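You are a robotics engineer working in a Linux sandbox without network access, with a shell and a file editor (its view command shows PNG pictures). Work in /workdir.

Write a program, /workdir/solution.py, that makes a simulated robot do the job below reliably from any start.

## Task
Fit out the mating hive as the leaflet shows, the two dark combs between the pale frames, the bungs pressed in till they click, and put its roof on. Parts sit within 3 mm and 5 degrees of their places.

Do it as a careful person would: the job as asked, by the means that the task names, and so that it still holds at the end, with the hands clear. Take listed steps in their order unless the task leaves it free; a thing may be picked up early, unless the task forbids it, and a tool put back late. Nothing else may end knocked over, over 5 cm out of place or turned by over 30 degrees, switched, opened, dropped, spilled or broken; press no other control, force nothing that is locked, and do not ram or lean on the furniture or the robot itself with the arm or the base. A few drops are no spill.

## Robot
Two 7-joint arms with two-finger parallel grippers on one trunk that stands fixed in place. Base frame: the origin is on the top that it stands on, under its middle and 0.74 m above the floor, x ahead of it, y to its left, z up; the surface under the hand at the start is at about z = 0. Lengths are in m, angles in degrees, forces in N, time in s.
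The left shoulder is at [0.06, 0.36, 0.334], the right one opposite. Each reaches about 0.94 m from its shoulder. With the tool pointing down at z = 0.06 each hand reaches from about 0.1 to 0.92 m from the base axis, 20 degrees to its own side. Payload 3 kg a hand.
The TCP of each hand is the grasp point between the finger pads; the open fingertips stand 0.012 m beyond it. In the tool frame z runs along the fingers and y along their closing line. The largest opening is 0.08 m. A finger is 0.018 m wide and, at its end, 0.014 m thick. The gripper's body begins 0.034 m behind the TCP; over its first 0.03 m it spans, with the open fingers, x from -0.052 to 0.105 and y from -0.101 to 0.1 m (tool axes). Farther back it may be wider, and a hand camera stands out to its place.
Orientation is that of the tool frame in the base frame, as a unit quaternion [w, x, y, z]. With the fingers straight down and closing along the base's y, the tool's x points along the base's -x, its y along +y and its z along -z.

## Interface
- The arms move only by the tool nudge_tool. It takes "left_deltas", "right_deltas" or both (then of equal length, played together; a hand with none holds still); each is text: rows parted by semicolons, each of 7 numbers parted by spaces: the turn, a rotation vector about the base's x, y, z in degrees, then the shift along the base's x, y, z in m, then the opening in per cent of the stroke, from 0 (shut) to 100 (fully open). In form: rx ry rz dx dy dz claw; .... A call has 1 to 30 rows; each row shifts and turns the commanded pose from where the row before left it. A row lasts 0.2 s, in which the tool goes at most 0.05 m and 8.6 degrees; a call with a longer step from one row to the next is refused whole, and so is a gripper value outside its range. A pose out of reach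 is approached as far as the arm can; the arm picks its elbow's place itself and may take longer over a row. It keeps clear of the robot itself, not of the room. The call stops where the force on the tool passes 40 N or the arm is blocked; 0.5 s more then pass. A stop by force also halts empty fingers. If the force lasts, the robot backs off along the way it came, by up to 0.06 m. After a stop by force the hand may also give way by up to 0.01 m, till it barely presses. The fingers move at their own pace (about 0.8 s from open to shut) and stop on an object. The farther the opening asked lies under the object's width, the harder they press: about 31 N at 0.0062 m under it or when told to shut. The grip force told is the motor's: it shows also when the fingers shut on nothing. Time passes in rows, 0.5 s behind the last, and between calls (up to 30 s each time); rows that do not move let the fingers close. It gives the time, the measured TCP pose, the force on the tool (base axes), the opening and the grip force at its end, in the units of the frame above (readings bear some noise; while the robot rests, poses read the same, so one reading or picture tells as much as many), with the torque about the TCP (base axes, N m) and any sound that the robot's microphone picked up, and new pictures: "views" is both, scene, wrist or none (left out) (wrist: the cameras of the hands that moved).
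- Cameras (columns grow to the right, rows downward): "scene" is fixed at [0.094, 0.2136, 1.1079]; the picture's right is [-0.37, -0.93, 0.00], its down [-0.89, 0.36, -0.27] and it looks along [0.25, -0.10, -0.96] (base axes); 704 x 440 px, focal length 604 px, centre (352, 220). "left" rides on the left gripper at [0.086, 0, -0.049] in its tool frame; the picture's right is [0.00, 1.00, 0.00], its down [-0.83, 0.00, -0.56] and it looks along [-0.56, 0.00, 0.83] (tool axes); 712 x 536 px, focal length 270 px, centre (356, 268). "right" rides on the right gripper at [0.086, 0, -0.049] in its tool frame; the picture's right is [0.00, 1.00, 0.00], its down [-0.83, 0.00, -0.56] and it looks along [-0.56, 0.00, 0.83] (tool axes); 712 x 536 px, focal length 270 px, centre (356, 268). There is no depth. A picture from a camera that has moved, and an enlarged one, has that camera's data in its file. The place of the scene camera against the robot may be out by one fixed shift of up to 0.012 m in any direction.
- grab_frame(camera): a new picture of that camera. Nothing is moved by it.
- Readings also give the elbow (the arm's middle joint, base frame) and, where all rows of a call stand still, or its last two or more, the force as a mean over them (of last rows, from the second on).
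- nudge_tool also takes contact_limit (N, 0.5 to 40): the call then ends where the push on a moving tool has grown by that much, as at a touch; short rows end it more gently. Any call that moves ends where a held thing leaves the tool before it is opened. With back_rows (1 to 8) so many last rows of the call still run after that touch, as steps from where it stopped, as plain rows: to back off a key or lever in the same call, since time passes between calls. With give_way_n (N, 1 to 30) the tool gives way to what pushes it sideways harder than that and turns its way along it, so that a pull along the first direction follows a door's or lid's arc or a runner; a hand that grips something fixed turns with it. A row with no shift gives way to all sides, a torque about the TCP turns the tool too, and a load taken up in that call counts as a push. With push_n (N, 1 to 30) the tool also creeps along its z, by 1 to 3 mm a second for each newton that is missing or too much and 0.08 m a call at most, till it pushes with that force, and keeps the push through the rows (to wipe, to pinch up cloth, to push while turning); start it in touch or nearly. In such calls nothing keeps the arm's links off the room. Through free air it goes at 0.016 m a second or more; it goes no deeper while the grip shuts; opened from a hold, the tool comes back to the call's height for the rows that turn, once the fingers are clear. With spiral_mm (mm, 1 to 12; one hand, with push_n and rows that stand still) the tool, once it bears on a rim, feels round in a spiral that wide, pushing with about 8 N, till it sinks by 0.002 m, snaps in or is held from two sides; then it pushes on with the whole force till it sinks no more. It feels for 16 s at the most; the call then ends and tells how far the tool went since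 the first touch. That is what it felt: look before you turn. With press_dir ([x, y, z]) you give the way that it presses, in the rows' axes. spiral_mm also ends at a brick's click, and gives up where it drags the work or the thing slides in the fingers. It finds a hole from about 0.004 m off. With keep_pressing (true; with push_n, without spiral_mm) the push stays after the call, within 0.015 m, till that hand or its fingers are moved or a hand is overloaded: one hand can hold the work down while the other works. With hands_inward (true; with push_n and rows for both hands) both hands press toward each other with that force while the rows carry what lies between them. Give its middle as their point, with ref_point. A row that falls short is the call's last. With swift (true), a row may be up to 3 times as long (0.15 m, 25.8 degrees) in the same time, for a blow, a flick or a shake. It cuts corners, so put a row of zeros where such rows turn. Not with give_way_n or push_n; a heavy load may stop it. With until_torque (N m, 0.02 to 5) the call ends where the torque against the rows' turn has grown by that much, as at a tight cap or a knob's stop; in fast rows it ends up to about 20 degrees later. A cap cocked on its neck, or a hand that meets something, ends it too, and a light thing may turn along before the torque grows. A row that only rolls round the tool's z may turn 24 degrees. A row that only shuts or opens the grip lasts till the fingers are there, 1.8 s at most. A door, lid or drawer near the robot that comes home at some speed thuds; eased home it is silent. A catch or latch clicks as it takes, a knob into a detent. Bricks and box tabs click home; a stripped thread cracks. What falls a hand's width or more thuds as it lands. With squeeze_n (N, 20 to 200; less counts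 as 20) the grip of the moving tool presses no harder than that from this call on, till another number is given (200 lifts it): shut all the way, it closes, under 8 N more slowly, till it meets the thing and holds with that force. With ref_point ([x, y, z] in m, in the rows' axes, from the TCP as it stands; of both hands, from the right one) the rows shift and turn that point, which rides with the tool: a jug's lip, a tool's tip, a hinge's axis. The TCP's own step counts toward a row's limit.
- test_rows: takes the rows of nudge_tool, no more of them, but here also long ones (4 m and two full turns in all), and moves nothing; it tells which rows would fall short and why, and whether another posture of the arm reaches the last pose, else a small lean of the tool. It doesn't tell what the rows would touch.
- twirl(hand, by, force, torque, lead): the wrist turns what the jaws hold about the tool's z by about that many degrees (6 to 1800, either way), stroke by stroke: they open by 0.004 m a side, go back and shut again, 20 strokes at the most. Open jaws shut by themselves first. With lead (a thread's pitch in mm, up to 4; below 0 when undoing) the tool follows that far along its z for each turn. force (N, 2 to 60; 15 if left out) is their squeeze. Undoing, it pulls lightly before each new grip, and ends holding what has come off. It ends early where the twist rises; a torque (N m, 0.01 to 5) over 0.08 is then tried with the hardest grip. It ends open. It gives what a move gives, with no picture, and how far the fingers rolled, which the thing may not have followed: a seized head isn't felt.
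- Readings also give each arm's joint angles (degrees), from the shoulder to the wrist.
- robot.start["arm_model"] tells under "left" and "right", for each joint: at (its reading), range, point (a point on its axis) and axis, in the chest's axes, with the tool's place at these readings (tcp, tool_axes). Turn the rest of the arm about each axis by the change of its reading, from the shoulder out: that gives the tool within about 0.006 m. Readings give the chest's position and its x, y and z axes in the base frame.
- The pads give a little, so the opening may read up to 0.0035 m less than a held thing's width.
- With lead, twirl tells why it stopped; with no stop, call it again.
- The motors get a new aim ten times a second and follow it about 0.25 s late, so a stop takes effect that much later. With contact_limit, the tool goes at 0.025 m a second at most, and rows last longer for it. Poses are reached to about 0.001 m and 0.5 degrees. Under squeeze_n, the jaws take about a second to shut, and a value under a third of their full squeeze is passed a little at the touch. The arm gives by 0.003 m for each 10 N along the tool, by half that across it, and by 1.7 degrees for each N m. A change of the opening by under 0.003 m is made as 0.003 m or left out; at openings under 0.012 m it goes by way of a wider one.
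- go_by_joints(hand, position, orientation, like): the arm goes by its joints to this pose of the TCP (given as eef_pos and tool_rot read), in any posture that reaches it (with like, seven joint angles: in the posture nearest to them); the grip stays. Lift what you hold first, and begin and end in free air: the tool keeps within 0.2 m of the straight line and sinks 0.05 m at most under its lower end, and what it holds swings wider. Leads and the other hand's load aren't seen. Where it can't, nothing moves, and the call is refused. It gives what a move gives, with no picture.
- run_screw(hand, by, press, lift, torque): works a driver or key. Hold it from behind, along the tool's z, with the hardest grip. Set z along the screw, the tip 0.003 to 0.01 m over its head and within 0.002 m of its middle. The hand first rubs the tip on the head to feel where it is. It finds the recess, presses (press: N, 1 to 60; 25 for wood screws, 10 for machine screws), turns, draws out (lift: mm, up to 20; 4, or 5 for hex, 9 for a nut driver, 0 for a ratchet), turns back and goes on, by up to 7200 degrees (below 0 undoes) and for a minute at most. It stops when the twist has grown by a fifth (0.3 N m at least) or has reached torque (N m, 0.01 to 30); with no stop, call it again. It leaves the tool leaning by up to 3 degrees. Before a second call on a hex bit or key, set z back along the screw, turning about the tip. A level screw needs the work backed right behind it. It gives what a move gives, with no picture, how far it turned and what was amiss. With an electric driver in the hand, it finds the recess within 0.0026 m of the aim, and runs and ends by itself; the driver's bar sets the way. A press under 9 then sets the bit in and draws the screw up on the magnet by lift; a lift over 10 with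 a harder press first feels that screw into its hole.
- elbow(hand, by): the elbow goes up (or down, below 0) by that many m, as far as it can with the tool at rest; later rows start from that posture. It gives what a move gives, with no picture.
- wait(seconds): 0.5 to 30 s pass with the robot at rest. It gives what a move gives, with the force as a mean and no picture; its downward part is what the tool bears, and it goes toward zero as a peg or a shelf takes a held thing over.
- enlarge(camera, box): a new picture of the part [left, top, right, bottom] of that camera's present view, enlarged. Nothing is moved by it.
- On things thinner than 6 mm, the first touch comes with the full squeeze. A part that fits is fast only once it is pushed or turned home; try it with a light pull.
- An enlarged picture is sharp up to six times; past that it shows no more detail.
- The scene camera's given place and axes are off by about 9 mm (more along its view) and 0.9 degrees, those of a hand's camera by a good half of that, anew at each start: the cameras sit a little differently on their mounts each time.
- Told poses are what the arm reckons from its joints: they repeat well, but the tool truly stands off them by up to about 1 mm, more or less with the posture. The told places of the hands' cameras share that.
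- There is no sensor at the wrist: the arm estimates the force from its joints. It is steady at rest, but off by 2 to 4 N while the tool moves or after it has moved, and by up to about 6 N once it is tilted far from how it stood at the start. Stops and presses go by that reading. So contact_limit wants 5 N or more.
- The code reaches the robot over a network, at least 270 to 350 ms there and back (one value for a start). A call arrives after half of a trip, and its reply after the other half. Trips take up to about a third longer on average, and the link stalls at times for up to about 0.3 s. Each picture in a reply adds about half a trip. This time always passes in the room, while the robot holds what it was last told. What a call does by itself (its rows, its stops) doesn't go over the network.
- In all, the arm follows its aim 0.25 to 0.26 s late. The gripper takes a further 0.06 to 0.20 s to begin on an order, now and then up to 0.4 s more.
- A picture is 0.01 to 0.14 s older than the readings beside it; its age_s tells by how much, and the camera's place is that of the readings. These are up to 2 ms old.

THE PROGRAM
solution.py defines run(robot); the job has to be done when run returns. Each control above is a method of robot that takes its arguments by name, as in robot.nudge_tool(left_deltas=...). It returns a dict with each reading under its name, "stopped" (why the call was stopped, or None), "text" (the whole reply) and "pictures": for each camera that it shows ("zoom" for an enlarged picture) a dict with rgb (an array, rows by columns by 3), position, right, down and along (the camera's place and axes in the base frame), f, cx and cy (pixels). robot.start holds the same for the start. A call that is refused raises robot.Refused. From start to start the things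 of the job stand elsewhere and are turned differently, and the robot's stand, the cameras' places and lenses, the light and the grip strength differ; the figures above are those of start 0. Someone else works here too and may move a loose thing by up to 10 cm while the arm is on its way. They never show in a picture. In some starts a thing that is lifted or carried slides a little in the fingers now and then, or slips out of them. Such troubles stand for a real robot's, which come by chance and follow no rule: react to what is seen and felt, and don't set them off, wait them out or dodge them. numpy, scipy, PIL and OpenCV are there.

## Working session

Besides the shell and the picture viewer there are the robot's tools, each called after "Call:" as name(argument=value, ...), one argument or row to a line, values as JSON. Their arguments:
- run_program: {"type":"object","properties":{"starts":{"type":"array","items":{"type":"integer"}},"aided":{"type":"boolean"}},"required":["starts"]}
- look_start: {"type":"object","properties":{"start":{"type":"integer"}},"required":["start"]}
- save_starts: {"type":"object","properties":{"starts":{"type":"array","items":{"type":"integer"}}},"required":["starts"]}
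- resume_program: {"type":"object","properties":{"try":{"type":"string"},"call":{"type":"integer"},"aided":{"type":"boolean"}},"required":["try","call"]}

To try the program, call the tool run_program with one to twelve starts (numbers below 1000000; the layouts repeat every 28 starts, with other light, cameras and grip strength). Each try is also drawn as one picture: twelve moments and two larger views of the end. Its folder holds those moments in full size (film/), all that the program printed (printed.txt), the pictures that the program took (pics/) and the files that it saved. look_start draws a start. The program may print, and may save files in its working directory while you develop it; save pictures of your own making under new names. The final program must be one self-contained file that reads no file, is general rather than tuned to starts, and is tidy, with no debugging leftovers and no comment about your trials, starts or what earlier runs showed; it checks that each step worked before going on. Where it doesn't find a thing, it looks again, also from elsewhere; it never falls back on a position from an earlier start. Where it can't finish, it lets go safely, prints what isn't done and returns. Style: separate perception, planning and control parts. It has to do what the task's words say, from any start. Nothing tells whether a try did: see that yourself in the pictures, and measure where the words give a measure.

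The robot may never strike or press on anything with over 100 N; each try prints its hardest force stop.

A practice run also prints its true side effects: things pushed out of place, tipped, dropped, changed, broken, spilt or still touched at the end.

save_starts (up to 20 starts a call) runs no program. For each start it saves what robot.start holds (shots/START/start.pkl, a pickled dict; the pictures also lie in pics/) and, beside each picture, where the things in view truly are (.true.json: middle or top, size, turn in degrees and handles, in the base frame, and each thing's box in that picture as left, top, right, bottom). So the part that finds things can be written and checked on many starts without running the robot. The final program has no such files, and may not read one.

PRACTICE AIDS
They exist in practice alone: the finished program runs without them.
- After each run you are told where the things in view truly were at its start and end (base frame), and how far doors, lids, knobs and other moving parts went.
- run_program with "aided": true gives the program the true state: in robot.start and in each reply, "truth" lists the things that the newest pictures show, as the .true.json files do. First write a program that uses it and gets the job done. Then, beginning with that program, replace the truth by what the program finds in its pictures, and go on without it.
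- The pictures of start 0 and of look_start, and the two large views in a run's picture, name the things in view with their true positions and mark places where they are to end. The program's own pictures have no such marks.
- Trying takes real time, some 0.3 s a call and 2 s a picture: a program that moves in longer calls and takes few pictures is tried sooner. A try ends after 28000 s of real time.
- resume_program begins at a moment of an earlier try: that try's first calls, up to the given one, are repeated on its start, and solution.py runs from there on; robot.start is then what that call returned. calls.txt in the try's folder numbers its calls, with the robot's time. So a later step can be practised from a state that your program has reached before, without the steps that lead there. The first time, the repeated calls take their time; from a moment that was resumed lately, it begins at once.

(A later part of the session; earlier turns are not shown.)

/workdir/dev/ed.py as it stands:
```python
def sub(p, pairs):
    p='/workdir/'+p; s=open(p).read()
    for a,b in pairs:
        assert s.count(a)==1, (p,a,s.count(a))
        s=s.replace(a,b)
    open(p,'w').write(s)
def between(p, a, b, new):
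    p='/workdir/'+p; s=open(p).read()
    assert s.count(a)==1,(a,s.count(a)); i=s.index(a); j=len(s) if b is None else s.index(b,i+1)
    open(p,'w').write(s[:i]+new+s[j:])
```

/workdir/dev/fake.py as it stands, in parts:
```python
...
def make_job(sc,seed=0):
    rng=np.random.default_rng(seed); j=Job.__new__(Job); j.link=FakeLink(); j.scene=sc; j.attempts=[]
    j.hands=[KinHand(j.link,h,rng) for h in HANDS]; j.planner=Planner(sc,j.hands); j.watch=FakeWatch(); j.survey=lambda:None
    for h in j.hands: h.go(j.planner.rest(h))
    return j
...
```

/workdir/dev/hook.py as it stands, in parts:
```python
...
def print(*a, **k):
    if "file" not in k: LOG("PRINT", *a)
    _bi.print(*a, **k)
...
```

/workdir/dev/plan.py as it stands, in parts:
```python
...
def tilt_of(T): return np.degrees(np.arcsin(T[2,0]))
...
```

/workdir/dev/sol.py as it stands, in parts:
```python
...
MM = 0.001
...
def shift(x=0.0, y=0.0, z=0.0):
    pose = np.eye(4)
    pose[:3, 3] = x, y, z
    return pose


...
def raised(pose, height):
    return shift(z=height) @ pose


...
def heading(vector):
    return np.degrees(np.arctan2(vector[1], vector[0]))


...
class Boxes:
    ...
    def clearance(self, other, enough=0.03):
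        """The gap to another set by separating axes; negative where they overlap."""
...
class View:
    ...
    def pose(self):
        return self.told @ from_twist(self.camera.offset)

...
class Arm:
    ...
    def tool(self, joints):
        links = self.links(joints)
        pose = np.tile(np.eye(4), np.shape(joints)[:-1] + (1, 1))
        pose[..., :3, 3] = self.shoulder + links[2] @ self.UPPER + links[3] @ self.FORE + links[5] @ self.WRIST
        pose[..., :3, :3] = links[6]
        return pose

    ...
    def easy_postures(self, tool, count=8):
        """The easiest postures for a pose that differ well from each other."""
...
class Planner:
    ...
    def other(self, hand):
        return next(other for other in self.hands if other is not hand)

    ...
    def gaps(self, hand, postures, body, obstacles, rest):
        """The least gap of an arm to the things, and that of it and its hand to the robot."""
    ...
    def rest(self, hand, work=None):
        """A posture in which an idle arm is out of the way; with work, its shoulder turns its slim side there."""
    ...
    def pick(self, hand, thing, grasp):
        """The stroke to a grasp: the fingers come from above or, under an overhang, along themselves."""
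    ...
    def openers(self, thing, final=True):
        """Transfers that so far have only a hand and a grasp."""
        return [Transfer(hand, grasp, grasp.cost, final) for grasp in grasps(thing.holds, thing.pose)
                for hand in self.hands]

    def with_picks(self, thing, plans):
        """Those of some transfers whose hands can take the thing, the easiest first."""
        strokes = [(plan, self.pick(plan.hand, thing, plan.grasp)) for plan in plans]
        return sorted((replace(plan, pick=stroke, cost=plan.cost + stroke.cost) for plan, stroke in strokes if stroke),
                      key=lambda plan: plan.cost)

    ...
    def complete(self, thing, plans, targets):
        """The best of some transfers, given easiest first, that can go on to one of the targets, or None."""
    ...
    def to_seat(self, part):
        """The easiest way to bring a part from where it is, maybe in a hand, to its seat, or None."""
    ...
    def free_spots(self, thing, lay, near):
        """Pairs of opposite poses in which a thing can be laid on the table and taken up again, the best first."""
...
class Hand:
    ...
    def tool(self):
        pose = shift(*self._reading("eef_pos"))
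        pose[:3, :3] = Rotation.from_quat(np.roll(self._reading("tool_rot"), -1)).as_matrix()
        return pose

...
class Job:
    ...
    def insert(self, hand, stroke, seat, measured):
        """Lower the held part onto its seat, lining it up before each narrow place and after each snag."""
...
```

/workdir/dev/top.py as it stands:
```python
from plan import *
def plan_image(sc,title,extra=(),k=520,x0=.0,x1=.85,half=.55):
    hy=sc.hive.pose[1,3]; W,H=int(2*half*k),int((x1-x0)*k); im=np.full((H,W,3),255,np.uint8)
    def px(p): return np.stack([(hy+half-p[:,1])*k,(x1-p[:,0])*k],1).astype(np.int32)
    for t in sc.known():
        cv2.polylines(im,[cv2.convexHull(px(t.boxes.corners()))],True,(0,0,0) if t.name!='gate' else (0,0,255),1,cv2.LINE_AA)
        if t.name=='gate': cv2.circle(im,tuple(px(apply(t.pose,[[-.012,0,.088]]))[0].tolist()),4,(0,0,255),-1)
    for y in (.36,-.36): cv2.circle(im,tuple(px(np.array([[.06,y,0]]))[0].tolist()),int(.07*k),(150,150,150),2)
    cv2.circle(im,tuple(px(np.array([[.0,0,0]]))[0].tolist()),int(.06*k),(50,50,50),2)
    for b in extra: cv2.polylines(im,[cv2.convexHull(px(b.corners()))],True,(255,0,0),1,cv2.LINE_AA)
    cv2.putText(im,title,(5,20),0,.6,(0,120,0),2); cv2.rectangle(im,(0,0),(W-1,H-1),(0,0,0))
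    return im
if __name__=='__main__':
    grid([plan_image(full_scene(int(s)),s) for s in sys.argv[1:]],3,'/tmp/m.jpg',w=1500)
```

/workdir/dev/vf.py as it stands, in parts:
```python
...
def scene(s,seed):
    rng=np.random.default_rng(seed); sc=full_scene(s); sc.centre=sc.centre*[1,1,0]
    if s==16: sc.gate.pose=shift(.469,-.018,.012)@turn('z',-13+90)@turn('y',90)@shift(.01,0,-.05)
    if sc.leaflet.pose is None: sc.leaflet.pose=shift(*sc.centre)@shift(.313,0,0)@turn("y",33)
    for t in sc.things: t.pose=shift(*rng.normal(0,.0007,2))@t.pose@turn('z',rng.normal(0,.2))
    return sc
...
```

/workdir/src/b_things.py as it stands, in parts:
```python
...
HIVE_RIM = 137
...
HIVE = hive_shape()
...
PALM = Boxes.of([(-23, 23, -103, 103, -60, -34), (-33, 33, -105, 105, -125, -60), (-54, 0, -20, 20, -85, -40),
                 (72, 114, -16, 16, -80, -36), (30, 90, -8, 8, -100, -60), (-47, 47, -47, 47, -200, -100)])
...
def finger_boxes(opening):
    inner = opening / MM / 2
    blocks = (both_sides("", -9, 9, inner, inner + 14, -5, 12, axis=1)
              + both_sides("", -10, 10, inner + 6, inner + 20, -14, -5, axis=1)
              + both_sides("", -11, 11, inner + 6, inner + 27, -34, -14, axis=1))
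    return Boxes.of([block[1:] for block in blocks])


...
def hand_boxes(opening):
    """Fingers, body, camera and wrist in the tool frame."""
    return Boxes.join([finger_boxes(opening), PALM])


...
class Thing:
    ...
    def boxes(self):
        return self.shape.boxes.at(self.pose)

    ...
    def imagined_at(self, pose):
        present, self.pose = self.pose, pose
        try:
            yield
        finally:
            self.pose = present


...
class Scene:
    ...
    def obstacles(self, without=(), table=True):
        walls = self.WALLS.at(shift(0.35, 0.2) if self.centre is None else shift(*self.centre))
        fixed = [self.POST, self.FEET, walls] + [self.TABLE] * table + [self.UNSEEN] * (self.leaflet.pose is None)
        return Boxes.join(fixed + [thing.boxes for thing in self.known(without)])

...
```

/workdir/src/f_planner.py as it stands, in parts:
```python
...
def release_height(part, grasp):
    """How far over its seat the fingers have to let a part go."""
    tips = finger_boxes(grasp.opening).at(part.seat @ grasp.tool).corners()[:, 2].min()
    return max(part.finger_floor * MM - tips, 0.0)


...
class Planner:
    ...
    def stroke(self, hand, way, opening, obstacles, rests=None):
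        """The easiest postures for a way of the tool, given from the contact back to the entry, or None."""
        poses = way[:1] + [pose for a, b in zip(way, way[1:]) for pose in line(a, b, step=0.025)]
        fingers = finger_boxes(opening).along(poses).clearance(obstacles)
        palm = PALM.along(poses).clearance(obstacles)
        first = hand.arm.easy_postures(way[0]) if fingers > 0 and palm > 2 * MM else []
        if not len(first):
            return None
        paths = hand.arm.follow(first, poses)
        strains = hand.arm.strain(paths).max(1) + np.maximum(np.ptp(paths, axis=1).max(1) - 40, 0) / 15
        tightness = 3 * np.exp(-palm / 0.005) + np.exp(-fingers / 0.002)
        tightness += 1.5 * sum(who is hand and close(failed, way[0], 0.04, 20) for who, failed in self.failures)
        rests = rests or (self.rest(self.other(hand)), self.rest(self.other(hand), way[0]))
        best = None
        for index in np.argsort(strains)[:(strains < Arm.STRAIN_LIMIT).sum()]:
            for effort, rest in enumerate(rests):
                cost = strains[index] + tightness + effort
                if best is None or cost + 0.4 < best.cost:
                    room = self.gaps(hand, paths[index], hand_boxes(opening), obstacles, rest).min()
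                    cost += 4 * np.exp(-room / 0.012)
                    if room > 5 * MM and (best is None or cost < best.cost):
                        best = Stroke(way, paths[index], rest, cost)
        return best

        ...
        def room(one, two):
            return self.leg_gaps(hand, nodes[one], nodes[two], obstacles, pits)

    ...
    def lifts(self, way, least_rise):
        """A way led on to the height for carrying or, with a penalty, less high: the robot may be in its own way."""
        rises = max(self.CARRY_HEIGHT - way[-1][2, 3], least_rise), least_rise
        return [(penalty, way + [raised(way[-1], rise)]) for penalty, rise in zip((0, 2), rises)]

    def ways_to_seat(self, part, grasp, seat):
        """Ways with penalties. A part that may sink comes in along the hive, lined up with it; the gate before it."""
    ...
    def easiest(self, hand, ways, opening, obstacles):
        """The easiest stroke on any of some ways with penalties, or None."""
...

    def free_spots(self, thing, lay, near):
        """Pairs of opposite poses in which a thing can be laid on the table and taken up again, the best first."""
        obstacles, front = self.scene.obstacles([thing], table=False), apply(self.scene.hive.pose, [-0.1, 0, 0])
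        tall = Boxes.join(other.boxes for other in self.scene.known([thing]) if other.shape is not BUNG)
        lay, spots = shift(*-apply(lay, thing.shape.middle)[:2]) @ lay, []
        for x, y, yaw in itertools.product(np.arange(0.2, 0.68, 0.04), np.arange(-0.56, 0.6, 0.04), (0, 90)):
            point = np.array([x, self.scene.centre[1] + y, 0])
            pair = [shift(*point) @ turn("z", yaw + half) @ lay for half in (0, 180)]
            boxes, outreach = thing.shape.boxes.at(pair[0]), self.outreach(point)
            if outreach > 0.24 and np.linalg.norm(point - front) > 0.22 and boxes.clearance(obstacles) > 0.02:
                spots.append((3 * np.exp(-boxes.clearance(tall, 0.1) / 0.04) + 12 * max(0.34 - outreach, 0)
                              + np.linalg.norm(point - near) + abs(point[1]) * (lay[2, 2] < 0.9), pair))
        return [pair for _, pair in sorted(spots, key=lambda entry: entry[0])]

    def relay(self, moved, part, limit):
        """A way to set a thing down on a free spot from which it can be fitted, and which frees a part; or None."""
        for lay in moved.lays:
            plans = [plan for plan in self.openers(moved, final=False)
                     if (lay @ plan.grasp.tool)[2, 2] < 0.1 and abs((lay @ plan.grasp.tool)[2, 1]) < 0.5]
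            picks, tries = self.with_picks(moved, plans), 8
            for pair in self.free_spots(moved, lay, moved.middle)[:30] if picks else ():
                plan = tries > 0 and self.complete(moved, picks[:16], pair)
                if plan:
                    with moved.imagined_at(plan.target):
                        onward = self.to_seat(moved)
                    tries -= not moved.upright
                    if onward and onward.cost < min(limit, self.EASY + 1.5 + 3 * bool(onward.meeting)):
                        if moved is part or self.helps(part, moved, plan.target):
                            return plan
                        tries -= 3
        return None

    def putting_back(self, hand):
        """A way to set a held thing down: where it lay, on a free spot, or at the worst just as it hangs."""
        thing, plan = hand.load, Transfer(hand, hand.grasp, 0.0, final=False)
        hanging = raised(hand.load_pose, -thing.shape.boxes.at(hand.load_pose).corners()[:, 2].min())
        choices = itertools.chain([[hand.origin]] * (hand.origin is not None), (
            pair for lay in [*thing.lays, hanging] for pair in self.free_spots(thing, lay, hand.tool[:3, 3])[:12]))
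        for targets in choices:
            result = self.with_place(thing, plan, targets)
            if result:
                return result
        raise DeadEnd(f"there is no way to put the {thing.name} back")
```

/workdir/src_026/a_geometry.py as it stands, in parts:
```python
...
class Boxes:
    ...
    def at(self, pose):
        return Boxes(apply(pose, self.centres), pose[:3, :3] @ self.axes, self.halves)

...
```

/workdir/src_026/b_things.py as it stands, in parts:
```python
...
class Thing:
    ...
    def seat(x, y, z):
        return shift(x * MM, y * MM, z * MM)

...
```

```bash
cd /workdir; cat dev/hook.py dev/fake.py dev/vf.py dev/mk.sh dev/build.sh dev/resume.sh dev/ed.py
```

```text
# ---- development hook
import pickle as _pickle, time as _time
from PIL import Image as _Image
np.set_printoptions(precision=2, suppress=True, linewidth=200)
_LOG = open("log.txt", "w")
_COUNT = [0]
def LOG(*a):
    print(*a, file=_LOG, flush=True)
def _show(T):
    return f"{(T[:3,3]*1000).round(1)} {Rotation.from_matrix(T[:3,:3]).as_euler('xyz',degrees=True).round(2)}"
def _true_pose(t):
    n,c,yaw=t['name'],np.array(t['centre']),t['yaw']
    if n=='mating hive': return shift(c[0],c[1],0)@turn('z',yaw+90)@shift(.0175,0,0)
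    if n=='entrance gate': return shift(*c)@turn('z',yaw+90)@turn('y',-t['tilt'])@shift(0.01,0,-.05)
    if n=='leaflet': return shift(c[0],c[1],0)@turn('z',yaw+90)@shift(-.0965,0,0)@turn('y',33)
    return shift(c[0],c[1],t['foot_top_z'][0])@turn('z',yaw+90)
_NAMES={'mating hive':['hive'],'frame rack':['rack'],'leaflet':['leaflet'],'entrance gate':['gate'],'queen excluder':['excluder'],'syrup feeder':['feeder'],'comb frame':['first comb','second comb'],'foundation frame':['first pale frame','second pale frame'],'crown board':['crown board'],'cork bung':['first bung','second bung'],'hive roof':['roof']}
def _use_truth(sc,tr):
    by={t.name:t for t in sc.things}; used={}
    for t in sorted(tr,key=lambda t:t['centre'][1]):
        k=used.get(t['name'],0); used[t['name']]=k+1
        if k<len(_NAMES[t['name']]): by[_NAMES[t['name']][k]].pose=_true_pose(t)
_call = Link.call
def _logged(self, control, **k):
    _COUNT[0] += 1
    try:
        r = _call(self, control, **k)
    except Trouble as e:
        LOG(f"#{_COUNT[0]} REFUSED", e); raise
    h = k.get("hand") or k.get("camera") or ("left" if "left_deltas" in k else "right")
    if control in ("grab_frame", "enlarge"):
        LOG(f"#{_COUNT[0]} t={r['t']} {control} {h}")
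    else:
        n = k.get(h + "_deltas", "").count(";") + 1
        extra = {a: b for a, b in k.items() if a not in ("hand", "position", "orientation", "like", "views", "left_deltas", "right_deltas")}
        snd = [l for l in r["text"].split("\n") if any(w in l.lower() for w in ("heard", "click", "thud", "reach", "short", "spiral", "left the", "sank", "felt"))]
        if k.get("like") is not None and np.abs(np.array(r[h+'_joint angles']) - k['like']).max() > 4: snd.append(f"LIKE {np.array(k['like']).round()} GOT {np.array(r[h+'_joint angles']).round()}")
        LOG(f"#{_COUNT[0]} t={r['t']} {control[:5]} {h[0]} n={n} {extra or ''} p={np.array(r[h+'_eef_pos'])*1000} F={np.array(r[h+'_force'])} M={np.array(r[h+'_torque'])} w={r[h+'_grip_width']*1000:.1f} {(r['stopped'] or '').replace('the force on the tool changed by as much as was asked','TOUCH').split('; the commanded')[0]} {[l for l in snd if l != r['stopped']] or ''}")
    return r
Link.call = _logged
_View_init = View.__init__
def _saving(self, picture, camera, screens):
    _View_init(self, picture, camera, screens)
    self.tag = _COUNT[0]
    r = {k: v for k, v in _LINK[0].reply.items() if k not in ("pictures",)}
    _pickle.dump(dict(P=picture, reply=r, offset=camera.offset.copy(), screens=(screens.centres, screens.axes, screens.halves),
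                      poses={t.name: t.pose for t in _SCENE[0].things}), open(f"v{_COUNT[0]:03d}.pkl", "wb"))
View.__init__ = _saving
_LINK, _SCENE = [None], [None]
_Link_init, _Scene_init = Link.__init__, Scene.__init__
def _li(self, robot): _Link_init(self, robot); _LINK[0] = self
def _si(self): _Scene_init(self); _SCENE[0] = self
Link.__init__, Scene.__init__ = _li, _si
import functools as _ft, builtins as _bi
def print(*a, **k):
    if "file" not in k: LOG("PRINT", *a)
    _bi.print(*a, **k)
def _rel(A, B):
    d = inverse(A) @ B
    return f"d={(d[:3,3]*1000).round(2)} r={Rotation.from_matrix(d[:3,:3]).as_rotvec(degrees=True).round(2)}"
_SHAPES = {id(v): k for k, v in list(globals().items()) if isinstance(v, Shape)}
_fit_edges, _QUIET = fit_edges, [0]
def fit_edges(shape, pose, views, screens, frame, sigma, search=True):
    f = _fit_edges(shape, pose, views, screens, frame, sigma, search)
    if not _QUIET[0]:
        LOG(f"    fit {_SHAPES[id(shape)]} s={sigma[0]} sup={f.support:.2f} n={f.count} {_rel(pose, f.pose)} -> {_show(f.pose)}")
        _pickle.dump((_SHAPES[id(shape)], pose, f.pose, frame, sigma, (screens.centres, screens.axes, screens.halves), views[-1].camera.offset), open(f"v{views[-1].tag:03d}.fits", "ab"))
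    return f
def _quiet(owner, name, after=None):
    f = getattr(owner, name) if owner else globals()[name]
    def g(*a, **k):
        _QUIET[0] += 1; t0 = _time.process_time()
        try: r = f(*a, **k)
        finally: _QUIET[0] -= 1
        if after: after(r, _time.process_time() - t0, *a)
        return r
    setattr(owner, name, g) if owner else globals().__setitem__(name, g)
_quiet(None, "calibrate", lambda r, t, cam, *a: LOG("  calib", _show(r), cam.offset * 1000))
_quiet(Search, "best", lambda r, t, s, *a: LOG(f"  best {_SHAPES[id(s.shape)]} sup={r.support:.2f} col={r.colour:.2f} n={r.count} {_show(r.pose)} {t:.1f}s"))
_quiet(Watch, "notice_changes", lambda r, t, *a: r and LOG("  changes", [x.name for x in r]))
def _plan_log(r, t, *a):
    thing, p = r
    if isinstance(p, Slide): LOG(f"PLAN slide {thing.name} {p.hand.name} cost {p.cost:.1f} {_rel(thing.pose, p.motion @ thing.pose)} {t:.1f}s")
    else: LOG(f"PLAN {'fit' if p.final else 'relay'} {thing.name} {p.hand.name} cost {p.cost:.1f} tilt {np.degrees(np.arcsin(p.place.contact[2,0])):.0f} {'' if p.pick else 'FROM HAND'} {list(vars(p.grasp.hold).values())[:5]} {t:.1f}s")
_quiet(Planner, "next_move", _plan_log)
def _announce(name):
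    f = getattr(Job, name)
    def g(*a, **k):
        LOG("STEP", name); return f(*a, **k)
    setattr(Job, name, g)
for _n in ("take", "hand_over", "insert", "press_home", "press_with_fingertips", "sits_right", "put_back", "stand_clear", "slide", "set_down", "preview_seat"):
    if hasattr(Job, _n): _announce(_n)
_do_step = Job.do_step
def _saved_step(self, part):
    if part in self.scene.fitted: return
    _pickle.dump(dict(poses={t.name: t.pose for t in self.scene.things}, centre=self.scene.centre, fitted=[t.name for t in self.scene.fitted], call=_COUNT[0], reply={k: v for k, v in self.link.reply.items() if k != 'pictures'},
                      hands=[(h.camera.offset, h.camera.table_colour, h.mount, h.aim, h.opening) for h in self.hands]), open(f"state{len(self.scene.fitted):02d}.pkl", "wb"))
    LOG(f"==== {part.name} (after call {_COUNT[0]})")
    return _do_step(self, part)
Job.do_step = _saved_step
# kinematic dry run of the whole job on the truth: finds route / planning troubles
from plan import *
import sol, io, contextlib
class FakeLink:
    def __init__(s): s.reply=dict(START); s.clicks=0
class KinHand(Hand):
    def __init__(s,link,name,rng):
        s.q=np.array(START[name+'_joint angles']); s.w=.08; s.rng=rng; s.link=link; s.name=name
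        s.arm=Arm(START['arm_model'][name],np.array(START['chest position'])); s.moves=0
        s.side=np.sign(s.arm.shoulder[1]); s.camera=Camera(); s.mount=inverse(toolpose(START,name))@camera_pose(START['pictures'][name])
        s.aim,s.opening=s.tool,.08; s.load=s.grasp=s.origin=s.stroke=None
    tool=property(lambda s:s.arm.tool(s.q)); joints=property(lambda s:s.q); width=property(lambda s:s.w); holds_on=property(lambda s:True)
    def go(s,posture,tool=None):
        s.q=posture if tool is None else s.arm.follow(posture[None],[tool]*3)[0,-1]; s.aim=s.tool; s.moves+=1
    def play(s,poses,**o):
        s.q=s.arm.follow(s.q[None],poses)[0,-1]; s.aim=poses[-1]; s.w=s.opening
        if (s.q<s.arm.limits[:,0]-1).any() or (s.q>s.arm.limits[:,1]+1).any(): print('LIMIT',s.name,s.q.round())
        if o.get('contact_limit')==5.0: s.q=s.arm.follow(s.q[None],[raised(s.aim,.006)])[0,-1]; s.aim=s.tool; return 'touch'
        if o.get('contact_limit')==24.0: s.link.clicks+=1
        if o.get('contact_limit')==6.0 and s.load:
            low=s.load.shape.boxes.at(s.load_pose).corners()[:,2].min()
            if low<-.002: s.q=s.arm.follow(s.q[None],[raised(s.aim,.003)])[0,-1]; s.aim=s.tool; return 'touch'
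    def grip(s,thing,grasp): Hand.grip(s,thing,grasp); s.w=grasp.hold.width*MM
    def look(s,other): return None
class FakeWatch:
    def follow(s,*a): return True
    def notice_changes(s,*a): return []
    def steady_pose(s,thing,*a): return thing.pose
    def free_pose(s,shape,pose,*a): return pose
    def find(s,*a): return False
def make_job(sc,seed=0):
    rng=np.random.default_rng(seed); j=Job.__new__(Job); j.link=FakeLink(); j.scene=sc; j.attempts=[]
    j.hands=[KinHand(j.link,h,rng) for h in HANDS]; j.planner=Planner(sc,j.hands); j.watch=FakeWatch(); j.survey=lambda:None
    for h in j.hands: h.go(j.planner.rest(h))
    return j
def one(a):
    s,seed=a; rng=np.random.default_rng(seed); sc=full_scene(s); sc.centre=sc.centre*[1,1,0]
    if s==16: sc.gate.pose=shift(.469,-.018,.012)@turn('z',-13+90)@turn('y',90)@shift(.01,0,-.05)
    if sc.leaflet.pose is None: sc.leaflet.pose=shift(*sc.centre)@shift(.313,0,0)@turn("y",33)
    for t in sc.things: t.pose=shift(*rng.normal(0,.0007,2))@t.pose@turn('z',rng.normal(0,.2))
    j=make_job(sc,seed); out=io.StringIO(); t0=time.time(); j.sits_right=lambda *a:True
    with contextlib.redirect_stdout(out): j.run()
    return f"{s} {time.time()-t0:.0f}s go={sum(h.moves for h in j.hands)} "+out.getvalue().replace('The hive is fitted out.','OK').replace('\n',' | ')[:600]
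if __name__=='__main__':
    from multiprocessing import Pool
    seed=int(sys.argv[1])
    for r in Pool(2).imap(one,[(s,seed) for s in list(map(int,sys.argv[2:])) or range(28)]): print(r,flush=True)
# verbose dry run: vf.py SEED LAYOUT [nparts]
from fake import *
np.set_printoptions(precision=0,suppress=True,linewidth=200)
def verbose(j,moves=True):
    nm=j.planner.next_move
    def f(part):
        t0=time.time(); thing,p=nm(part)
        if isinstance(p,Slide): print('PLAN slide',thing.name,p.hand.name,f'{p.cost:.1f}',p.motion[:2,3]*1e3,f'{time.time()-t0:.0f}s')
        else: print('PLAN','fit' if p.final else 'relay',thing.name,p.hand.name,f'{p.cost:.1f} pick {p.pick and round(p.pick.cost,1)} place {p.place.cost:.1f} tilt {tilt_of(p.place.contact):.0f}',p.grasp.hold.point,'entry',p.place.entry[:3,3]*1e3,len(p.place.way),('meet',p.meeting.leave.contact[:3,3]*1e3,round(p.meeting.arrive.cost+p.meeting.leave.cost,1),p.meeting.grasp.hold.point) if p.meeting else '',f'{time.time()-t0:.0f}s')
        return thing,p
    j.planner.next_move=f
    rt=j.planner.route
    def g(hand,goal):
        try: r=rt(hand,goal)
        except Trouble:
            P=j.planner; ob=P.scene.obstacles([hand.load])
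            print('  NO ROUTE',hand.name,hand.joints,goal,'other',P.other(hand).joints,hand.tool[:3,3]*1e3,hand.arm.tool(goal)[:3,3]*1e3,'gaps',P.leg_gaps(hand,hand.joints,hand.joints,ob,[])*1e3,P.leg_gaps(hand,goal,goal,ob,[])*1e3); raise
        if moves and (hand.load or len(r)>1): print('  route',hand.name,hand.load and hand.load.name,[ (hand.arm.tool(q)[:3,3]*1e3).round().astype(int).tolist() for q in r])
        return r
    j.planner.route=g
def scene(s,seed):
    rng=np.random.default_rng(seed); sc=full_scene(s); sc.centre=sc.centre*[1,1,0]
    if s==16: sc.gate.pose=shift(.469,-.018,.012)@turn('z',-13+90)@turn('y',90)@shift(.01,0,-.05)
    if sc.leaflet.pose is None: sc.leaflet.pose=shift(*sc.centre)@shift(.313,0,0)@turn("y",33)
    for t in sc.things: t.pose=shift(*rng.normal(0,.0007,2))@t.pose@turn('z',rng.normal(0,.2))
    return sc
if __name__=='__main__':
    seed,s=int(sys.argv[1]),int(sys.argv[2]); sc=scene(s,seed); print('hive',sc.hive.pose[:2,3]*1e3)
    if len(sys.argv)>3: sc.parts=sc.parts[:int(sys.argv[3])]
    j=make_job(sc,seed); j.sits_right=lambda *a:True; verbose(j); j.run()
#!/bin/sh
# usage: mk.sh [probe.py]  -> solution.py with the development hook
cd /workdir; cat src/*.py > dev/sol.py; cat src/*.py dev/hook.py $1 > solution.py; python3 -m py_compile solution.py
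#!/bin/sh
cd /workdir; cat src/*.py > dev/sol.py
#!/bin/sh
# usage: resume.sh RUN NN [extra.py] -> solution.py that goes on from state NN of a run; prints the call to resume from
cd /workdir
cat > /tmp/probe_resume.py <<EOP

_RUN, _STATE = "/workdir/runs/$1", "$2"
def resumed_job(robot):
    import glob
    st = _pickle.load(open(f"{_RUN}/state{_STATE}.pkl", "rb"))
    last = st.get("reply") or _pickle.load(open(f"{_RUN}/v{st['call']:03d}.pkl", "rb"))["reply"]
    class R:
        Refused = robot.Refused
        start = {**last, **{k: v for k, v in robot.start.items() if k != "pictures"}, "pictures": {h: dict(position=[0,0,0], right=[1,0,0], down=[0,1,0], along=[0,0,1]) for h in HANDS}}
        def __getattr__(self, n): return getattr(robot, n)
    job = Job(R())
    _COUNT[0] = st["call"]
    by = {t.name: t for t in job.scene.things}
    for n, p in st["poses"].items(): by[n].pose = p
    job.scene.centre, job.scene.fitted = st["centre"], [by[n] for n in st["fitted"]]
    for h, (off, col, mount, aim, opening) in zip(job.hands, st["hands"]):
        h.camera.offset, h.camera.table_colour, h.mount, h.aim, h.opening = off, col, mount, aim, opening
    job.survey = lambda: None
    return job
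def run(robot):
    resumed_job(robot).run()
EOP
cat /tmp/probe_resume.py $3 > /tmp/probe_all.py
sh dev/mk.sh /tmp/probe_all.py
python3 -c "import pickle;print('call',pickle.load(open('runs/$1/state$2.pkl','rb'))['call'])"
def sub(p, pairs):
    p='/workdir/'+p; s=open(p).read()
    for a,b in pairs:
        assert s.count(a)==1, (p,a,s.count(a))
        s=s.replace(a,b)
    open(p,'w').write(s)
def between(p, a, b, new):
    p='/workdir/'+p; s=open(p).read()
    assert s.count(a)==1,(a,s.count(a)); i=s.index(a); j=len(s) if b is None else s.index(b,i+1)
    open(p,'w').write(s[:i]+new+s[j:])
```

```bash
cd /workdir/dev; cat > /tmp/e1.py <<'EOF'
from ed import *
between('src/f_planner.py','    def ways_to_seat(','    def easiest(','''    def ways_to_seat(self, part, grasp, seat):
        """Ways with penalties. A part that may sink comes in along the hive, lined up with it; the gate before it."""
        drop, hive = release_height(part, grasp), self.scene.hive.pose
        way = [raised(seat @ grasp.tool, height) for height in (drop, part.stops[0] * MM)]
        runs = np.array([-1, 1]) * (HIVE.extent[1][1] + part.shape.extent[1][1] + 0.035) - part.seat[1, 3]
        legs = [(3 * (abs(run) - 0.08), (0, run, 0)) for run in runs] * part.may_sink
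        if part.standoff:
            way.append(shift(*0.01 * Z - part.standoff * MM * hive[:3, 0]) @ way[-1])
            legs += [(penalty + 0.7, leg + 0.035 * Z) for penalty, leg in legs] + [(0.7, (-0.04, 0, 0.05))]
            above, level = self.lifts(way, 0.01)[:1], [(0, way)]
        else:
            above = level = self.lifts(way, max(HIVE_RIM + 20 - part.seat[2, 3] / MM - part.stops[0], 20) * MM)
        return ([(penalty + 2.5 * part.may_sink, way) for penalty, way in above]
                + [(penalty + extra, way + [shift(*hive[:3, :3] @ leg) @ way[-1]])
                   for penalty, way in level for extra, leg in legs])

''')
EOF
python3 /tmp/e1.py 2>&1 || PYTHONPATH=. python3 /tmp/e1.py; sh build.sh; export OMP_NUM_THREADS=1; (python3 vf.py 0 15 1; python3 vf.py 0 6 1; python3 vf.py 0 22 1) > /tmp/o1 2>&1 & python3 vf.py 0 8 3 > /tmp/o2 2>&1; wait; cat /tmp/o1 /tmp/o2
```

```text
Traceback (most recent call last):
  File "/tmp/e1.py", line 1, in <module>
    from ed import *
ModuleNotFoundError: No module named 'ed'
hive [ 276. -250.]
PLAN fit gate right 5.3 pick 1.2 place 6.2 tilt 0 (0, 0, 50) entry [170. -58. 216.] 4 ('meet', array([ 500., -211.,  322.]), np.float64(2.0), (-14, 0, 89)) 1s
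  route right gate [[500, -211, 322]]
  route left gate [[550, -69, 391], [220, 42, 267], [170, -58, 217]]
  route left None [[434, 46, 347], [380, 360, 414]]
The hive is fitted out.
hive [ 326. -200.]
PLAN slide gate right 1.1 [-53. -53.] 2s
PLAN fit gate right 3.5 pick 1.6 place 3.1 tilt -10 (0, 0, 50) entry [ 180. -200.  233.] 4 ('meet', array([360.,  -0., 320.]), np.float64(1.8), (-14, 0, 89)) 1s
  route right gate [[615, 235, 320], [375, 235, 320], [360, 0, 320]]
  route left gate [[375, 235, 350], [167, 163, 350], [180, -200, 233]]
The hive is fitted out.
hive [ 276. -250.]
PLAN slide gate right 2.0 [-43.  25.] 4s
  route right None [[655, -407, 310], [503, 55, 248], [603, 55, 148]]
PLAN fit gate right 4.3 pick 0.9 place 6.2 tilt 0 (0, 0, 50) entry [170. -58. 216.] 4 ('meet', array([570.,   0., 320.]), np.float64(2.4), (-14, 0, 89)) 1s
  route right gate [[570, 0, 320]]
  route left gate [[570, -112, 466], [380, 360, 414], [204, 144, 346], [270, -58, 316], [170, -58, 217]]
  route left None [[434, 46, 347], [380, 360, 414]]
The hive is fitted out.
hive [325. 100.]
PLAN slide gate left 0.9 [26. 15.] 3s
PLAN fit gate left 3.6 pick 0.9 place 2.5 tilt -15 (0, 0, 50) entry [179. 100. 233.] 4 ('meet', array([571.,  71., 321.]), np.float64(3.5), (-14, 0, 89)) 3s
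  route left gate [[571, 71, 321]]
  route right gate [[380, -360, 414], [179, -50, 253], [179, 100, 233]]
PLAN fit excluder left 1.2 pick 0.4 place 0.7 tilt 0 (0, 0, 102) entry [325. -65. 270.] 4  1s
  route left excluder [[425, -65, 370], [325, -65, 270]]
feeder: there is no way to take the feeder to its seat
feeder: the feeder isn't found
feeder: the feeder isn't found
Stopped: the feeder could not be fitted.
Not done: feeder.
```

```bash
cd /workdir/dev; cat > /tmp/w8.py <<'EOF'
import sys; sys.path.insert(0,'/workdir/dev')
from vf import *
sc=scene(8,0); j=make_job(sc); P=j.planner
for p in sc.parts[:2]:
    p.pose=sc.hive.pose@p.seat; sc.fitted.append(p)
f=sc.feeder; print(f.pose[:3,3]*1e3, heading(f.pose[:,0]))
ops=P.openers(f); print(len(ops))
pk=P.with_picks(f,ops); print(len(pk))
for p in pk[:20]: print(p.hand.name,p.grasp.hold.point,p.grasp.hold.axis,p.grasp.hold.fits,round(p.cost,1),round(tilt_of(p.pick.contact)))
ob=sc.obstacles([f])
for p in ops:
    if p.grasp.hold.fits and p.grasp.hold.depth==15:
        c=f.pose@p.grasp.tool; q=p.hand.arm.easy_postures(c)
        print(p.hand.name,round(tilt_of(c)),round(heading(c[:,0])),'fing',round(finger_boxes(p.grasp.opening).at(c).clearance(ob)*1e3),'palm',round(PALM.at(c).clearance(ob)*1e3),'own',round(PALM.at(c).clearance(f.boxes)*1e3),len(q),[ (P.gaps(p.hand,x[None],hand_boxes(.03),ob,P.rest(P.other(p.hand),c))*1e3).round().tolist() for x in q[:3]])
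EOF
python3 /tmp/w8.py; grep -h -A3 "PLAN.*feeder" ../runs/026_start120/log.txt ../runs/021_start92/log.txt | cut -c1-200 | head
```

```text
[245. 315.   0.] -5.031845001982895
532
27
right (65, 0, 100) [1. 0. 0.] False 4.3 0
right (65, 0, 100) [1. 0. 0.] False 4.9 15
right (-30, 0, 100) [0. 1. 0.] False 5.5 0
right (20, 30, 100) [0. 1. 0.] False 5.7 0
right (20, 30, 100) [0. 1. 0.] False 5.7 15
right (20, 30, 100) [0. 1. 0.] False 5.9 -15
right (65, 0, 100) [1. 0. 0.] False 6.0 15
right (-20, 30, 100) [0. 1. 0.] False 6.2 -15
right (20, 30, 100) [0. 1. 0.] False 6.3 0
right (0, 0, 100) [0. 1. 0.] False 6.7 0
right (65, 0, 100) [1. 0. 0.] False 7.1 -15
right (-20, -30, 100) [0. 1. 0.] False 7.2 15
right (30, 0, 100) [0. 1. 0.] False 7.3 0
right (20, 30, 100) [0. 1. 0.] False 7.4 30
right (30, 0, 100) [0. 1. 0.] False 7.6 0
right (20, 30, 100) [0. 1. 0.] False 7.7 -30
right (-20, 30, 100) [0. 1. 0.] False 7.8 30
right (-30, 0, 100) [0. 1. 0.] False 7.9 0
right (0, 0, 100) [0. 1. 0.] False 8.2 15
right (-30, 0, 100) [0. 1. 0.] False 8.4 -15
left 0 85 fing 30 palm 6 own 26 0 []
right 0 85 fing 30 palm 6 own 26 7 [[107.0, 3.0], [93.0, 3.0], [107.0, 3.0]]
left 15 85 fing 30 palm 6 own 21 0 []
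right 15 85 fing 30 palm 6 own 21 8 [[79.0, 4.0], [80.0, 4.0], [81.0, 4.0]]
left -15 85 fing 30 palm 7 own 21 0 []
right -15 85 fing 30 palm 7 own 21 8 [[95.0, 3.0], [61.0, -1.0], [131.0, 3.0]]
left 30 85 fing 30 palm 3 own 14 0 []
right 30 85 fing 30 palm 3 own 14 7 [[36.0, 7.0], [41.0, 7.0], [40.0, 7.0]]
left -30 85 fing 30 palm 7 own 14 0 []
right -30 85 fing 30 palm 7 own 14 0 []
left 38 85 fing 30 palm -8 own 11 0 []
right 38 85 fing 30 palm -8 own 11 8 [[-4.0, -1.0], [17.0, 1.0], [12.0, 8.0]]
left 45 85 fing 30 palm -11 own 8 0 []
right 45 85 fing 30 palm -11 own 8 8 [[-3.0, 10.0], [24.0, 10.0], [-19.0, 10.0]]
left 0 -95 fing 30 palm -4 own 26 0 []
right 0 -95 fing 30 palm -4 own 26 8 [[73.0, 2.0], [107.0, 3.0], [25.0, -12.0]]
left 15 -95 fing 30 palm 7 own 21 0 []
right 15 -95 fing 30 palm 7 own 21 8 [[61.0, -1.0], [95.0, 3.0], [28.0, -8.0]]
left -15 -95 fing 30 palm -11 own 21 0 []
right -15 -95 fing 30 palm -11 own 21 8 [[83.0, 4.0], [80.0, 4.0], [54.0, 4.0]]
left 30 -95 fing 30 palm 7 own 14 0 []
right 30 -95 fing 30 palm 7 own 14 0 []
left -30 -95 fing 30 palm -11 own 14 0 []
right -30 -95 fing 30 palm -11 own 14 8 [[-2.0, -14.0], [29.0, -11.0], [36.0, 7.0]]
left 38 -95 fing 30 palm 8 own 11 0 []
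right 38 -95 fing 30 palm 8 own 11 0 []
left 45 -95 fing 30 palm 8 own 8 0 []
right 45 -95 fing 30 palm 8 own 8 0 []
PLAN fit feeder right cost 4.5 tilt -0  [(0, 0, 105), 0, 12, 20, 20] 0.4s
STEP take
#95 t=208.6 nudge r n=1  p=[ 379.9 -359.6  414.6] F=[-1.2 -1.1 -1.1] M=[ 0.25 -0.02 -0.19] w=31.7  
#96 t=211.3 go_by l n=1  p=[209.6 546.  584.6] F=[0.3 0.4 0.4] M=[-0.15  0.06 -0.02] w=80.0  
--
PLAN fit feeder right cost 6.0 tilt -0  [(0, 0, 105), 0, 12, 20, 20] 0.4s
STEP take
#97 t=212.8 nudge r n=1  p=[ 379.9 -359.6  414.6] F=[-1.5 -0.7 -1.2] M=[ 0.21 -0.03 -0.19] w=31.7  
#98 t=214.6 go_by l n=1  p=[209.9 546.  584.3] F=[0.7 1.  0.7] M=[-0.18  0.1  -0.03] w=80.0  
--
```

```bash
cd /workdir/dev; cat > /tmp/w8.py <<'EOF'
import sys; sys.path.insert(0,'/workdir/dev')
from vf import *
sc=scene(8,0); j=make_job(sc); P=j.planner
for p in sc.parts[:2]:
    p.pose=sc.hive.pose@p.seat; sc.fitted.append(p)
f=sc.feeder
ops=P.openers(f,final=False)
pk=P.with_picks(f,ops)
sp=P.free_spots(f,f.lays[0],f.middle); print(len(sp))
for pair in sp[:30]:
    plan=P.complete(f,pk[:16],pair)
    on=None
    if plan:
        with f.imagined_at(plan.target): on=P.to_seat(f)
    print(pair[0][:2,3]*1e3,heading(pair[0][:,0]),plan and round(plan.cost,1),on and round(on.cost,1))
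EOF
python3 /tmp/w8.py; python3 top.py 8
```

```text
140
[320. 580.] 89.99999999999999 None None
[280. 620.] 0.0 None None
[280. 620.] 89.99999999999999 None None
[320. 620.] 0.0 None None
[320. 620.] 89.99999999999999 None None
[240. 660.] 0.0 None None
[240. 660.] 89.99999999999999 None None
[320. 580.] 0.0 None None
[280. 660.] 0.0 None None
[280. 660.] 89.99999999999999 None None
[320. 660.] 0.0 None None
[320. 660.] 89.99999999999999 None None
[360. 660.] 89.99999999999999 None None
[240. 700.] 0.0 None None
[240. 700.] 89.99999999999999 None None
[280. 700.] 0.0 None None
[280. 700.] 89.99999999999999 None None
[200. 700.] 0.0 None None
[200. 700.] 89.99999999999999 None None
[320. 700.] 0.0 None None
[320. 700.] 89.99999999999999 None None
[360. 700.] 0.0 None None
[360. 700.] 89.99999999999999 None None
[360. 620.] 89.99999999999999 None None
[400. 700.] 0.0 None None
[360. 660.] 0.0 None None
[440. 700.] 0.0 None None
[480. 700.] 0.0 None None
[200. 660.] 0.0 None None
[200. 660.] 89.99999999999999 None None
```

View /tmp/m.jpg

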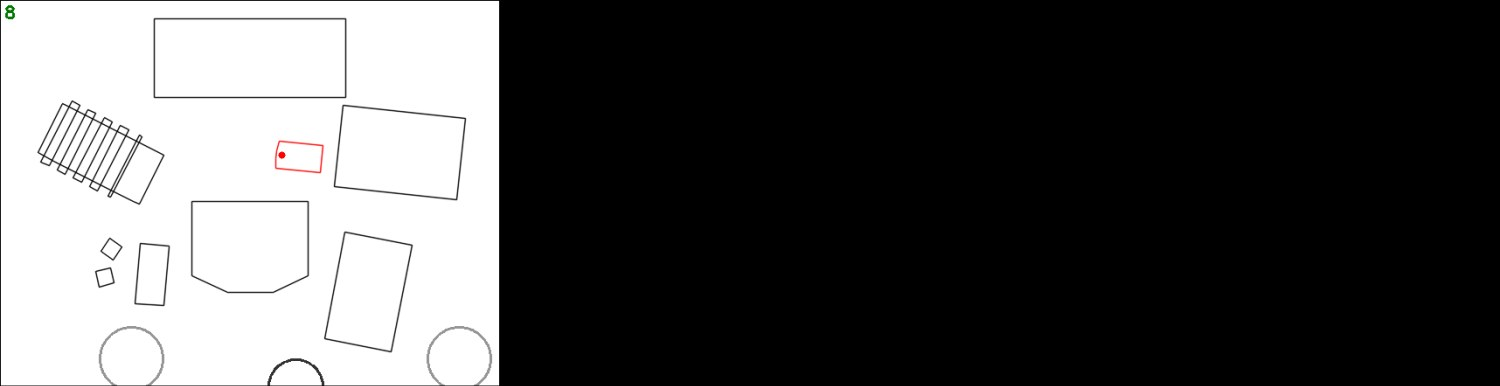

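```bash
cd /workdir/dev; cat > /tmp/e1.py <<'EOF'
from ed import *
sub('src/f_planner.py',[
('''room = self.gaps(hand, paths[index], hand_boxes(opening), obstacles, rest).min()
                    cost += 4 * np.exp(-room / 0.012)
                    if room > 5 * MM and''','''room = self.gaps(hand, paths[index], hand_boxes(opening), obstacles, rest)
                    cost += 4 * np.exp(-room.min() / 0.012)
                    if (room > (5 * MM, 2 * MM)).all() and'''),
('''    def free_spots(self, thing, lay, near):
        """Pairs of opposite poses in which a thing can be laid on the table and taken up again, the best first."""''',
'''    def free_spots(self, thing, lay, hand, near):
        """Pairs of opposite poses in which a hand can lay a thing on the table to be taken up again, the best first."""'''),
('''            if outreach > 0.24 and np.linalg.norm(point - front) > 0.22 and boxes.clearance(obstacles) > 0.02:''',
'''            if (outreach > 0.24 and 0.24 < np.linalg.norm((point - hand.arm.shoulder)[:2]) < 0.76
                    and np.linalg.norm(point - front) > 0.22 and boxes.clearance(obstacles) > 0.02):'''),
('self.free_spots(moved, lay, moved.middle)[:30] if picks','self.free_spots(moved, lay, picks[0].hand, moved.middle)[:30] if picks'),
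('''        choices = itertools.chain([[hand.origin]] * (hand.origin is not None), (
            pair for lay in [*thing.lays, hanging] for pair in self.free_spots(thing, lay, hand.tool[:3, 3])[:12]))
        for targets in choices:''','''        spots = (pair for lay in [*thing.lays, hanging] for pair in self.free_spots(thing, lay, hand, hanging[:3, 3])[:12])
        for targets in itertools.chain([[hand.origin]] * (hand.origin is not None), spots):'''),
])
EOF
PYTHONPATH=. python3 /tmp/e1.py; sh build.sh; export OMP_NUM_THREADS=1; time python3 fake.py 1
```

```text
0 26s go=46 OK | 
1 24s go=39 OK | 
2 15s go=45 OK | 
3 23s go=43 OK | 
4 38s go=46 OK | 
5 33s go=46 OK | 
6 22s go=42 OK | 
7 22s go=39 OK | 
8 21s go=47 OK | 
9 33s go=48 OK | 
10 23s go=45 OK | 
11 21s go=45 OK | 
12 16s go=37 OK | 
13 23s go=45 OK | 
14 44s go=51 OK | 
15 23s go=44 OK | 
16 31s go=42 OK | 
17 15s go=42 OK | 
18 22s go=49 OK | 
19 29s go=44 OK | 
20 19s go=46 OK | 
21 19s go=45 OK | 
22 26s go=47 OK | 
23 19s go=40 OK | 
24 21s go=49 OK | 
25 13s go=39 OK | 
26 37s go=42 OK | 
27 17s go=45 OK | 
real	5m47.527s
user	11m9.934s
sys	0m0.735s
```

```bash
cd /workdir; cat dev/data.py dev/ov.py dev/st.py dev/sum.sh dev/lg.sh; grep -H "slipped" runs/02[016]*/log.txt | cut -c1-140
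```

```text
from plan import *
def load(f,cam=None):
    d=pickle.load(open(f,'rb')); cam=cam or Camera()
    if not cam.offset.any(): cam.offset=d['offset'].copy()
    v=View(d['P'],cam,Boxes(*d['screens'])); v.d=d; v.f=f; return v
def start_of(f): return int(f.split('_start')[1].split('/')[0].split('_')[0])
def scene_of(v):
    s=start_of(v.f); full=full_scene(s%28); 
    if 'truth' in v.d['reply']:
        loose=true_scene(v.d['reply']['truth'])
        for a,b in zip(full.things,loose.things):
            if b.pose is not None: a.pose=b.pose
    if s%28==16 and full.parts[0].pose[2,3]<0.03: full.parts[0].pose=shift(.469,-.018,.012)@turn('z',-13+90)@turn('y',90)@shift(.01,0,-.05)
    return full
# usage: ov.py RUN n1 n2 ... -> /tmp/m.jpg with the last fit(s) of each view drawn
from data import *
import sol
def fits_of(f):
    out=[]
    if os.path.exists(f):
        with open(f,'rb') as h:
            while True:
                try: out.append(pickle.load(h))
                except EOFError: break
    return out
if __name__=='__main__':
    run=sys.argv[1]; ims=[]
    for n in sys.argv[2:]:
        f=f'/workdir/runs/{run}/v{int(n):03d}'; v=load(f+'.pkl'); last={x[0]:x for x in fits_of(f+'.fits')}
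        im=overlay(v,[(getattr(sol,k),x[2]) for k,x in last.items()],sc=1.0); cv2.putText(im,n,(5,20),0,.7,(0,255,255),2); ims.append(im)
    grid(ims,2 if len(ims)<5 else 3,'/tmp/m.jpg',w=1400 if len(ims)>1 else None)
from data import *
def state(run,nn):
    st=pickle.load(open(f'/workdir/runs/{run}/state{nn}.pkl','rb')); sc=Scene(); by={t.name:t for t in sc.things}
    for n,p in st['poses'].items(): by[n].pose=p
    sc.centre,sc.fitted=st['centre'],[by[n] for n in st['fitted']]
    hands=[FakeHand(h) for h in HANDS]
    for h in hands: h.joints=np.array(st['reply'][h.name+'_joint angles'])
    return sc,hands,Planner(sc,hands)
#!/bin/sh
# usage: sum.sh RUNNO -> odd events per start
cd /workdir; for d in runs/$1_start*; do python3 - $d <<'P'
import re,sys,numpy as np
d=sys.argv[1]; part=''; out=[]; n=''
for l in open(d+'/log.txt'):
    if l.startswith('===='): part=l.split('(')[0][5:].strip()
    if l.startswith('#'): n=l.split()[0]
    if l.startswith('PRINT') and 'fitted out' not in l: out.append(f"{n} {l[6:].strip()[:70]}")
    if '40 N' in l: out.append(f"{n} 40N in {part}")
    if 'thud' in l or 'REFUSED' in l: out.append(f"{n} {'thud' if 'thud' in l else 'refused'} {part}")
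    m=re.search(r'fit (\w+) s=(2|8) sup=([\d.]+) n=(\d+) d=\[(.*?)\] r=\[(.*?)\]',l)
    if m and float(m[3])>.75 and np.linalg.norm(np.array(m[5].split(),float))>4: out.append(f"{n} slid {m[1]} {np.array(m[5].split(),float).round()}")
    if l.startswith('STEP insert'): k=0
    if 'TOUCH' in l and "8.0}" in l:
        k+=1
        if k==2: out.append(f"{n} snag {part}")
print(d[-9:],' | '.join(out)[:700])
P
done
#!/bin/sh
# compact log
sed -E "s/ +/ /g; s/\[ /[/g; s/ \]/]/g; s/'contact_limit'/cl/; s/ M=\[[^]]*\]//; s/ -> .*//; s/t=[0-9.]+ //" "$1" | grep -v grab_frame
runs/020_start57/log.txt:PRINT roof: the roof slipped out of the right hand
runs/021_start111/log.txt:PRINT gate: the gate slipped out of the left hand
runs/021_start88/log.txt:PRINT crown board: the crown board slipped out of the right hand
runs/021_start92/log.txt:PRINT feeder: the feeder slipped out of the right hand
runs/021_start98/log.txt:PRINT feeder: the feeder slipped out of the right hand
runs/026_start121/log.txt:PRINT gate: the gate slipped out of the left hand
runs/026_start124/log.txt:PRINT first comb: the first comb slipped out of the left hand
runs/026_start126/log.txt:PRINT gate: the gate slipped out of the left hand
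runs/026_start134/log.txt:PRINT excluder: the excluder slipped out of the left hand
runs/026_start135/log.txt:PRINT gate: the gate slipped out of the right hand
```

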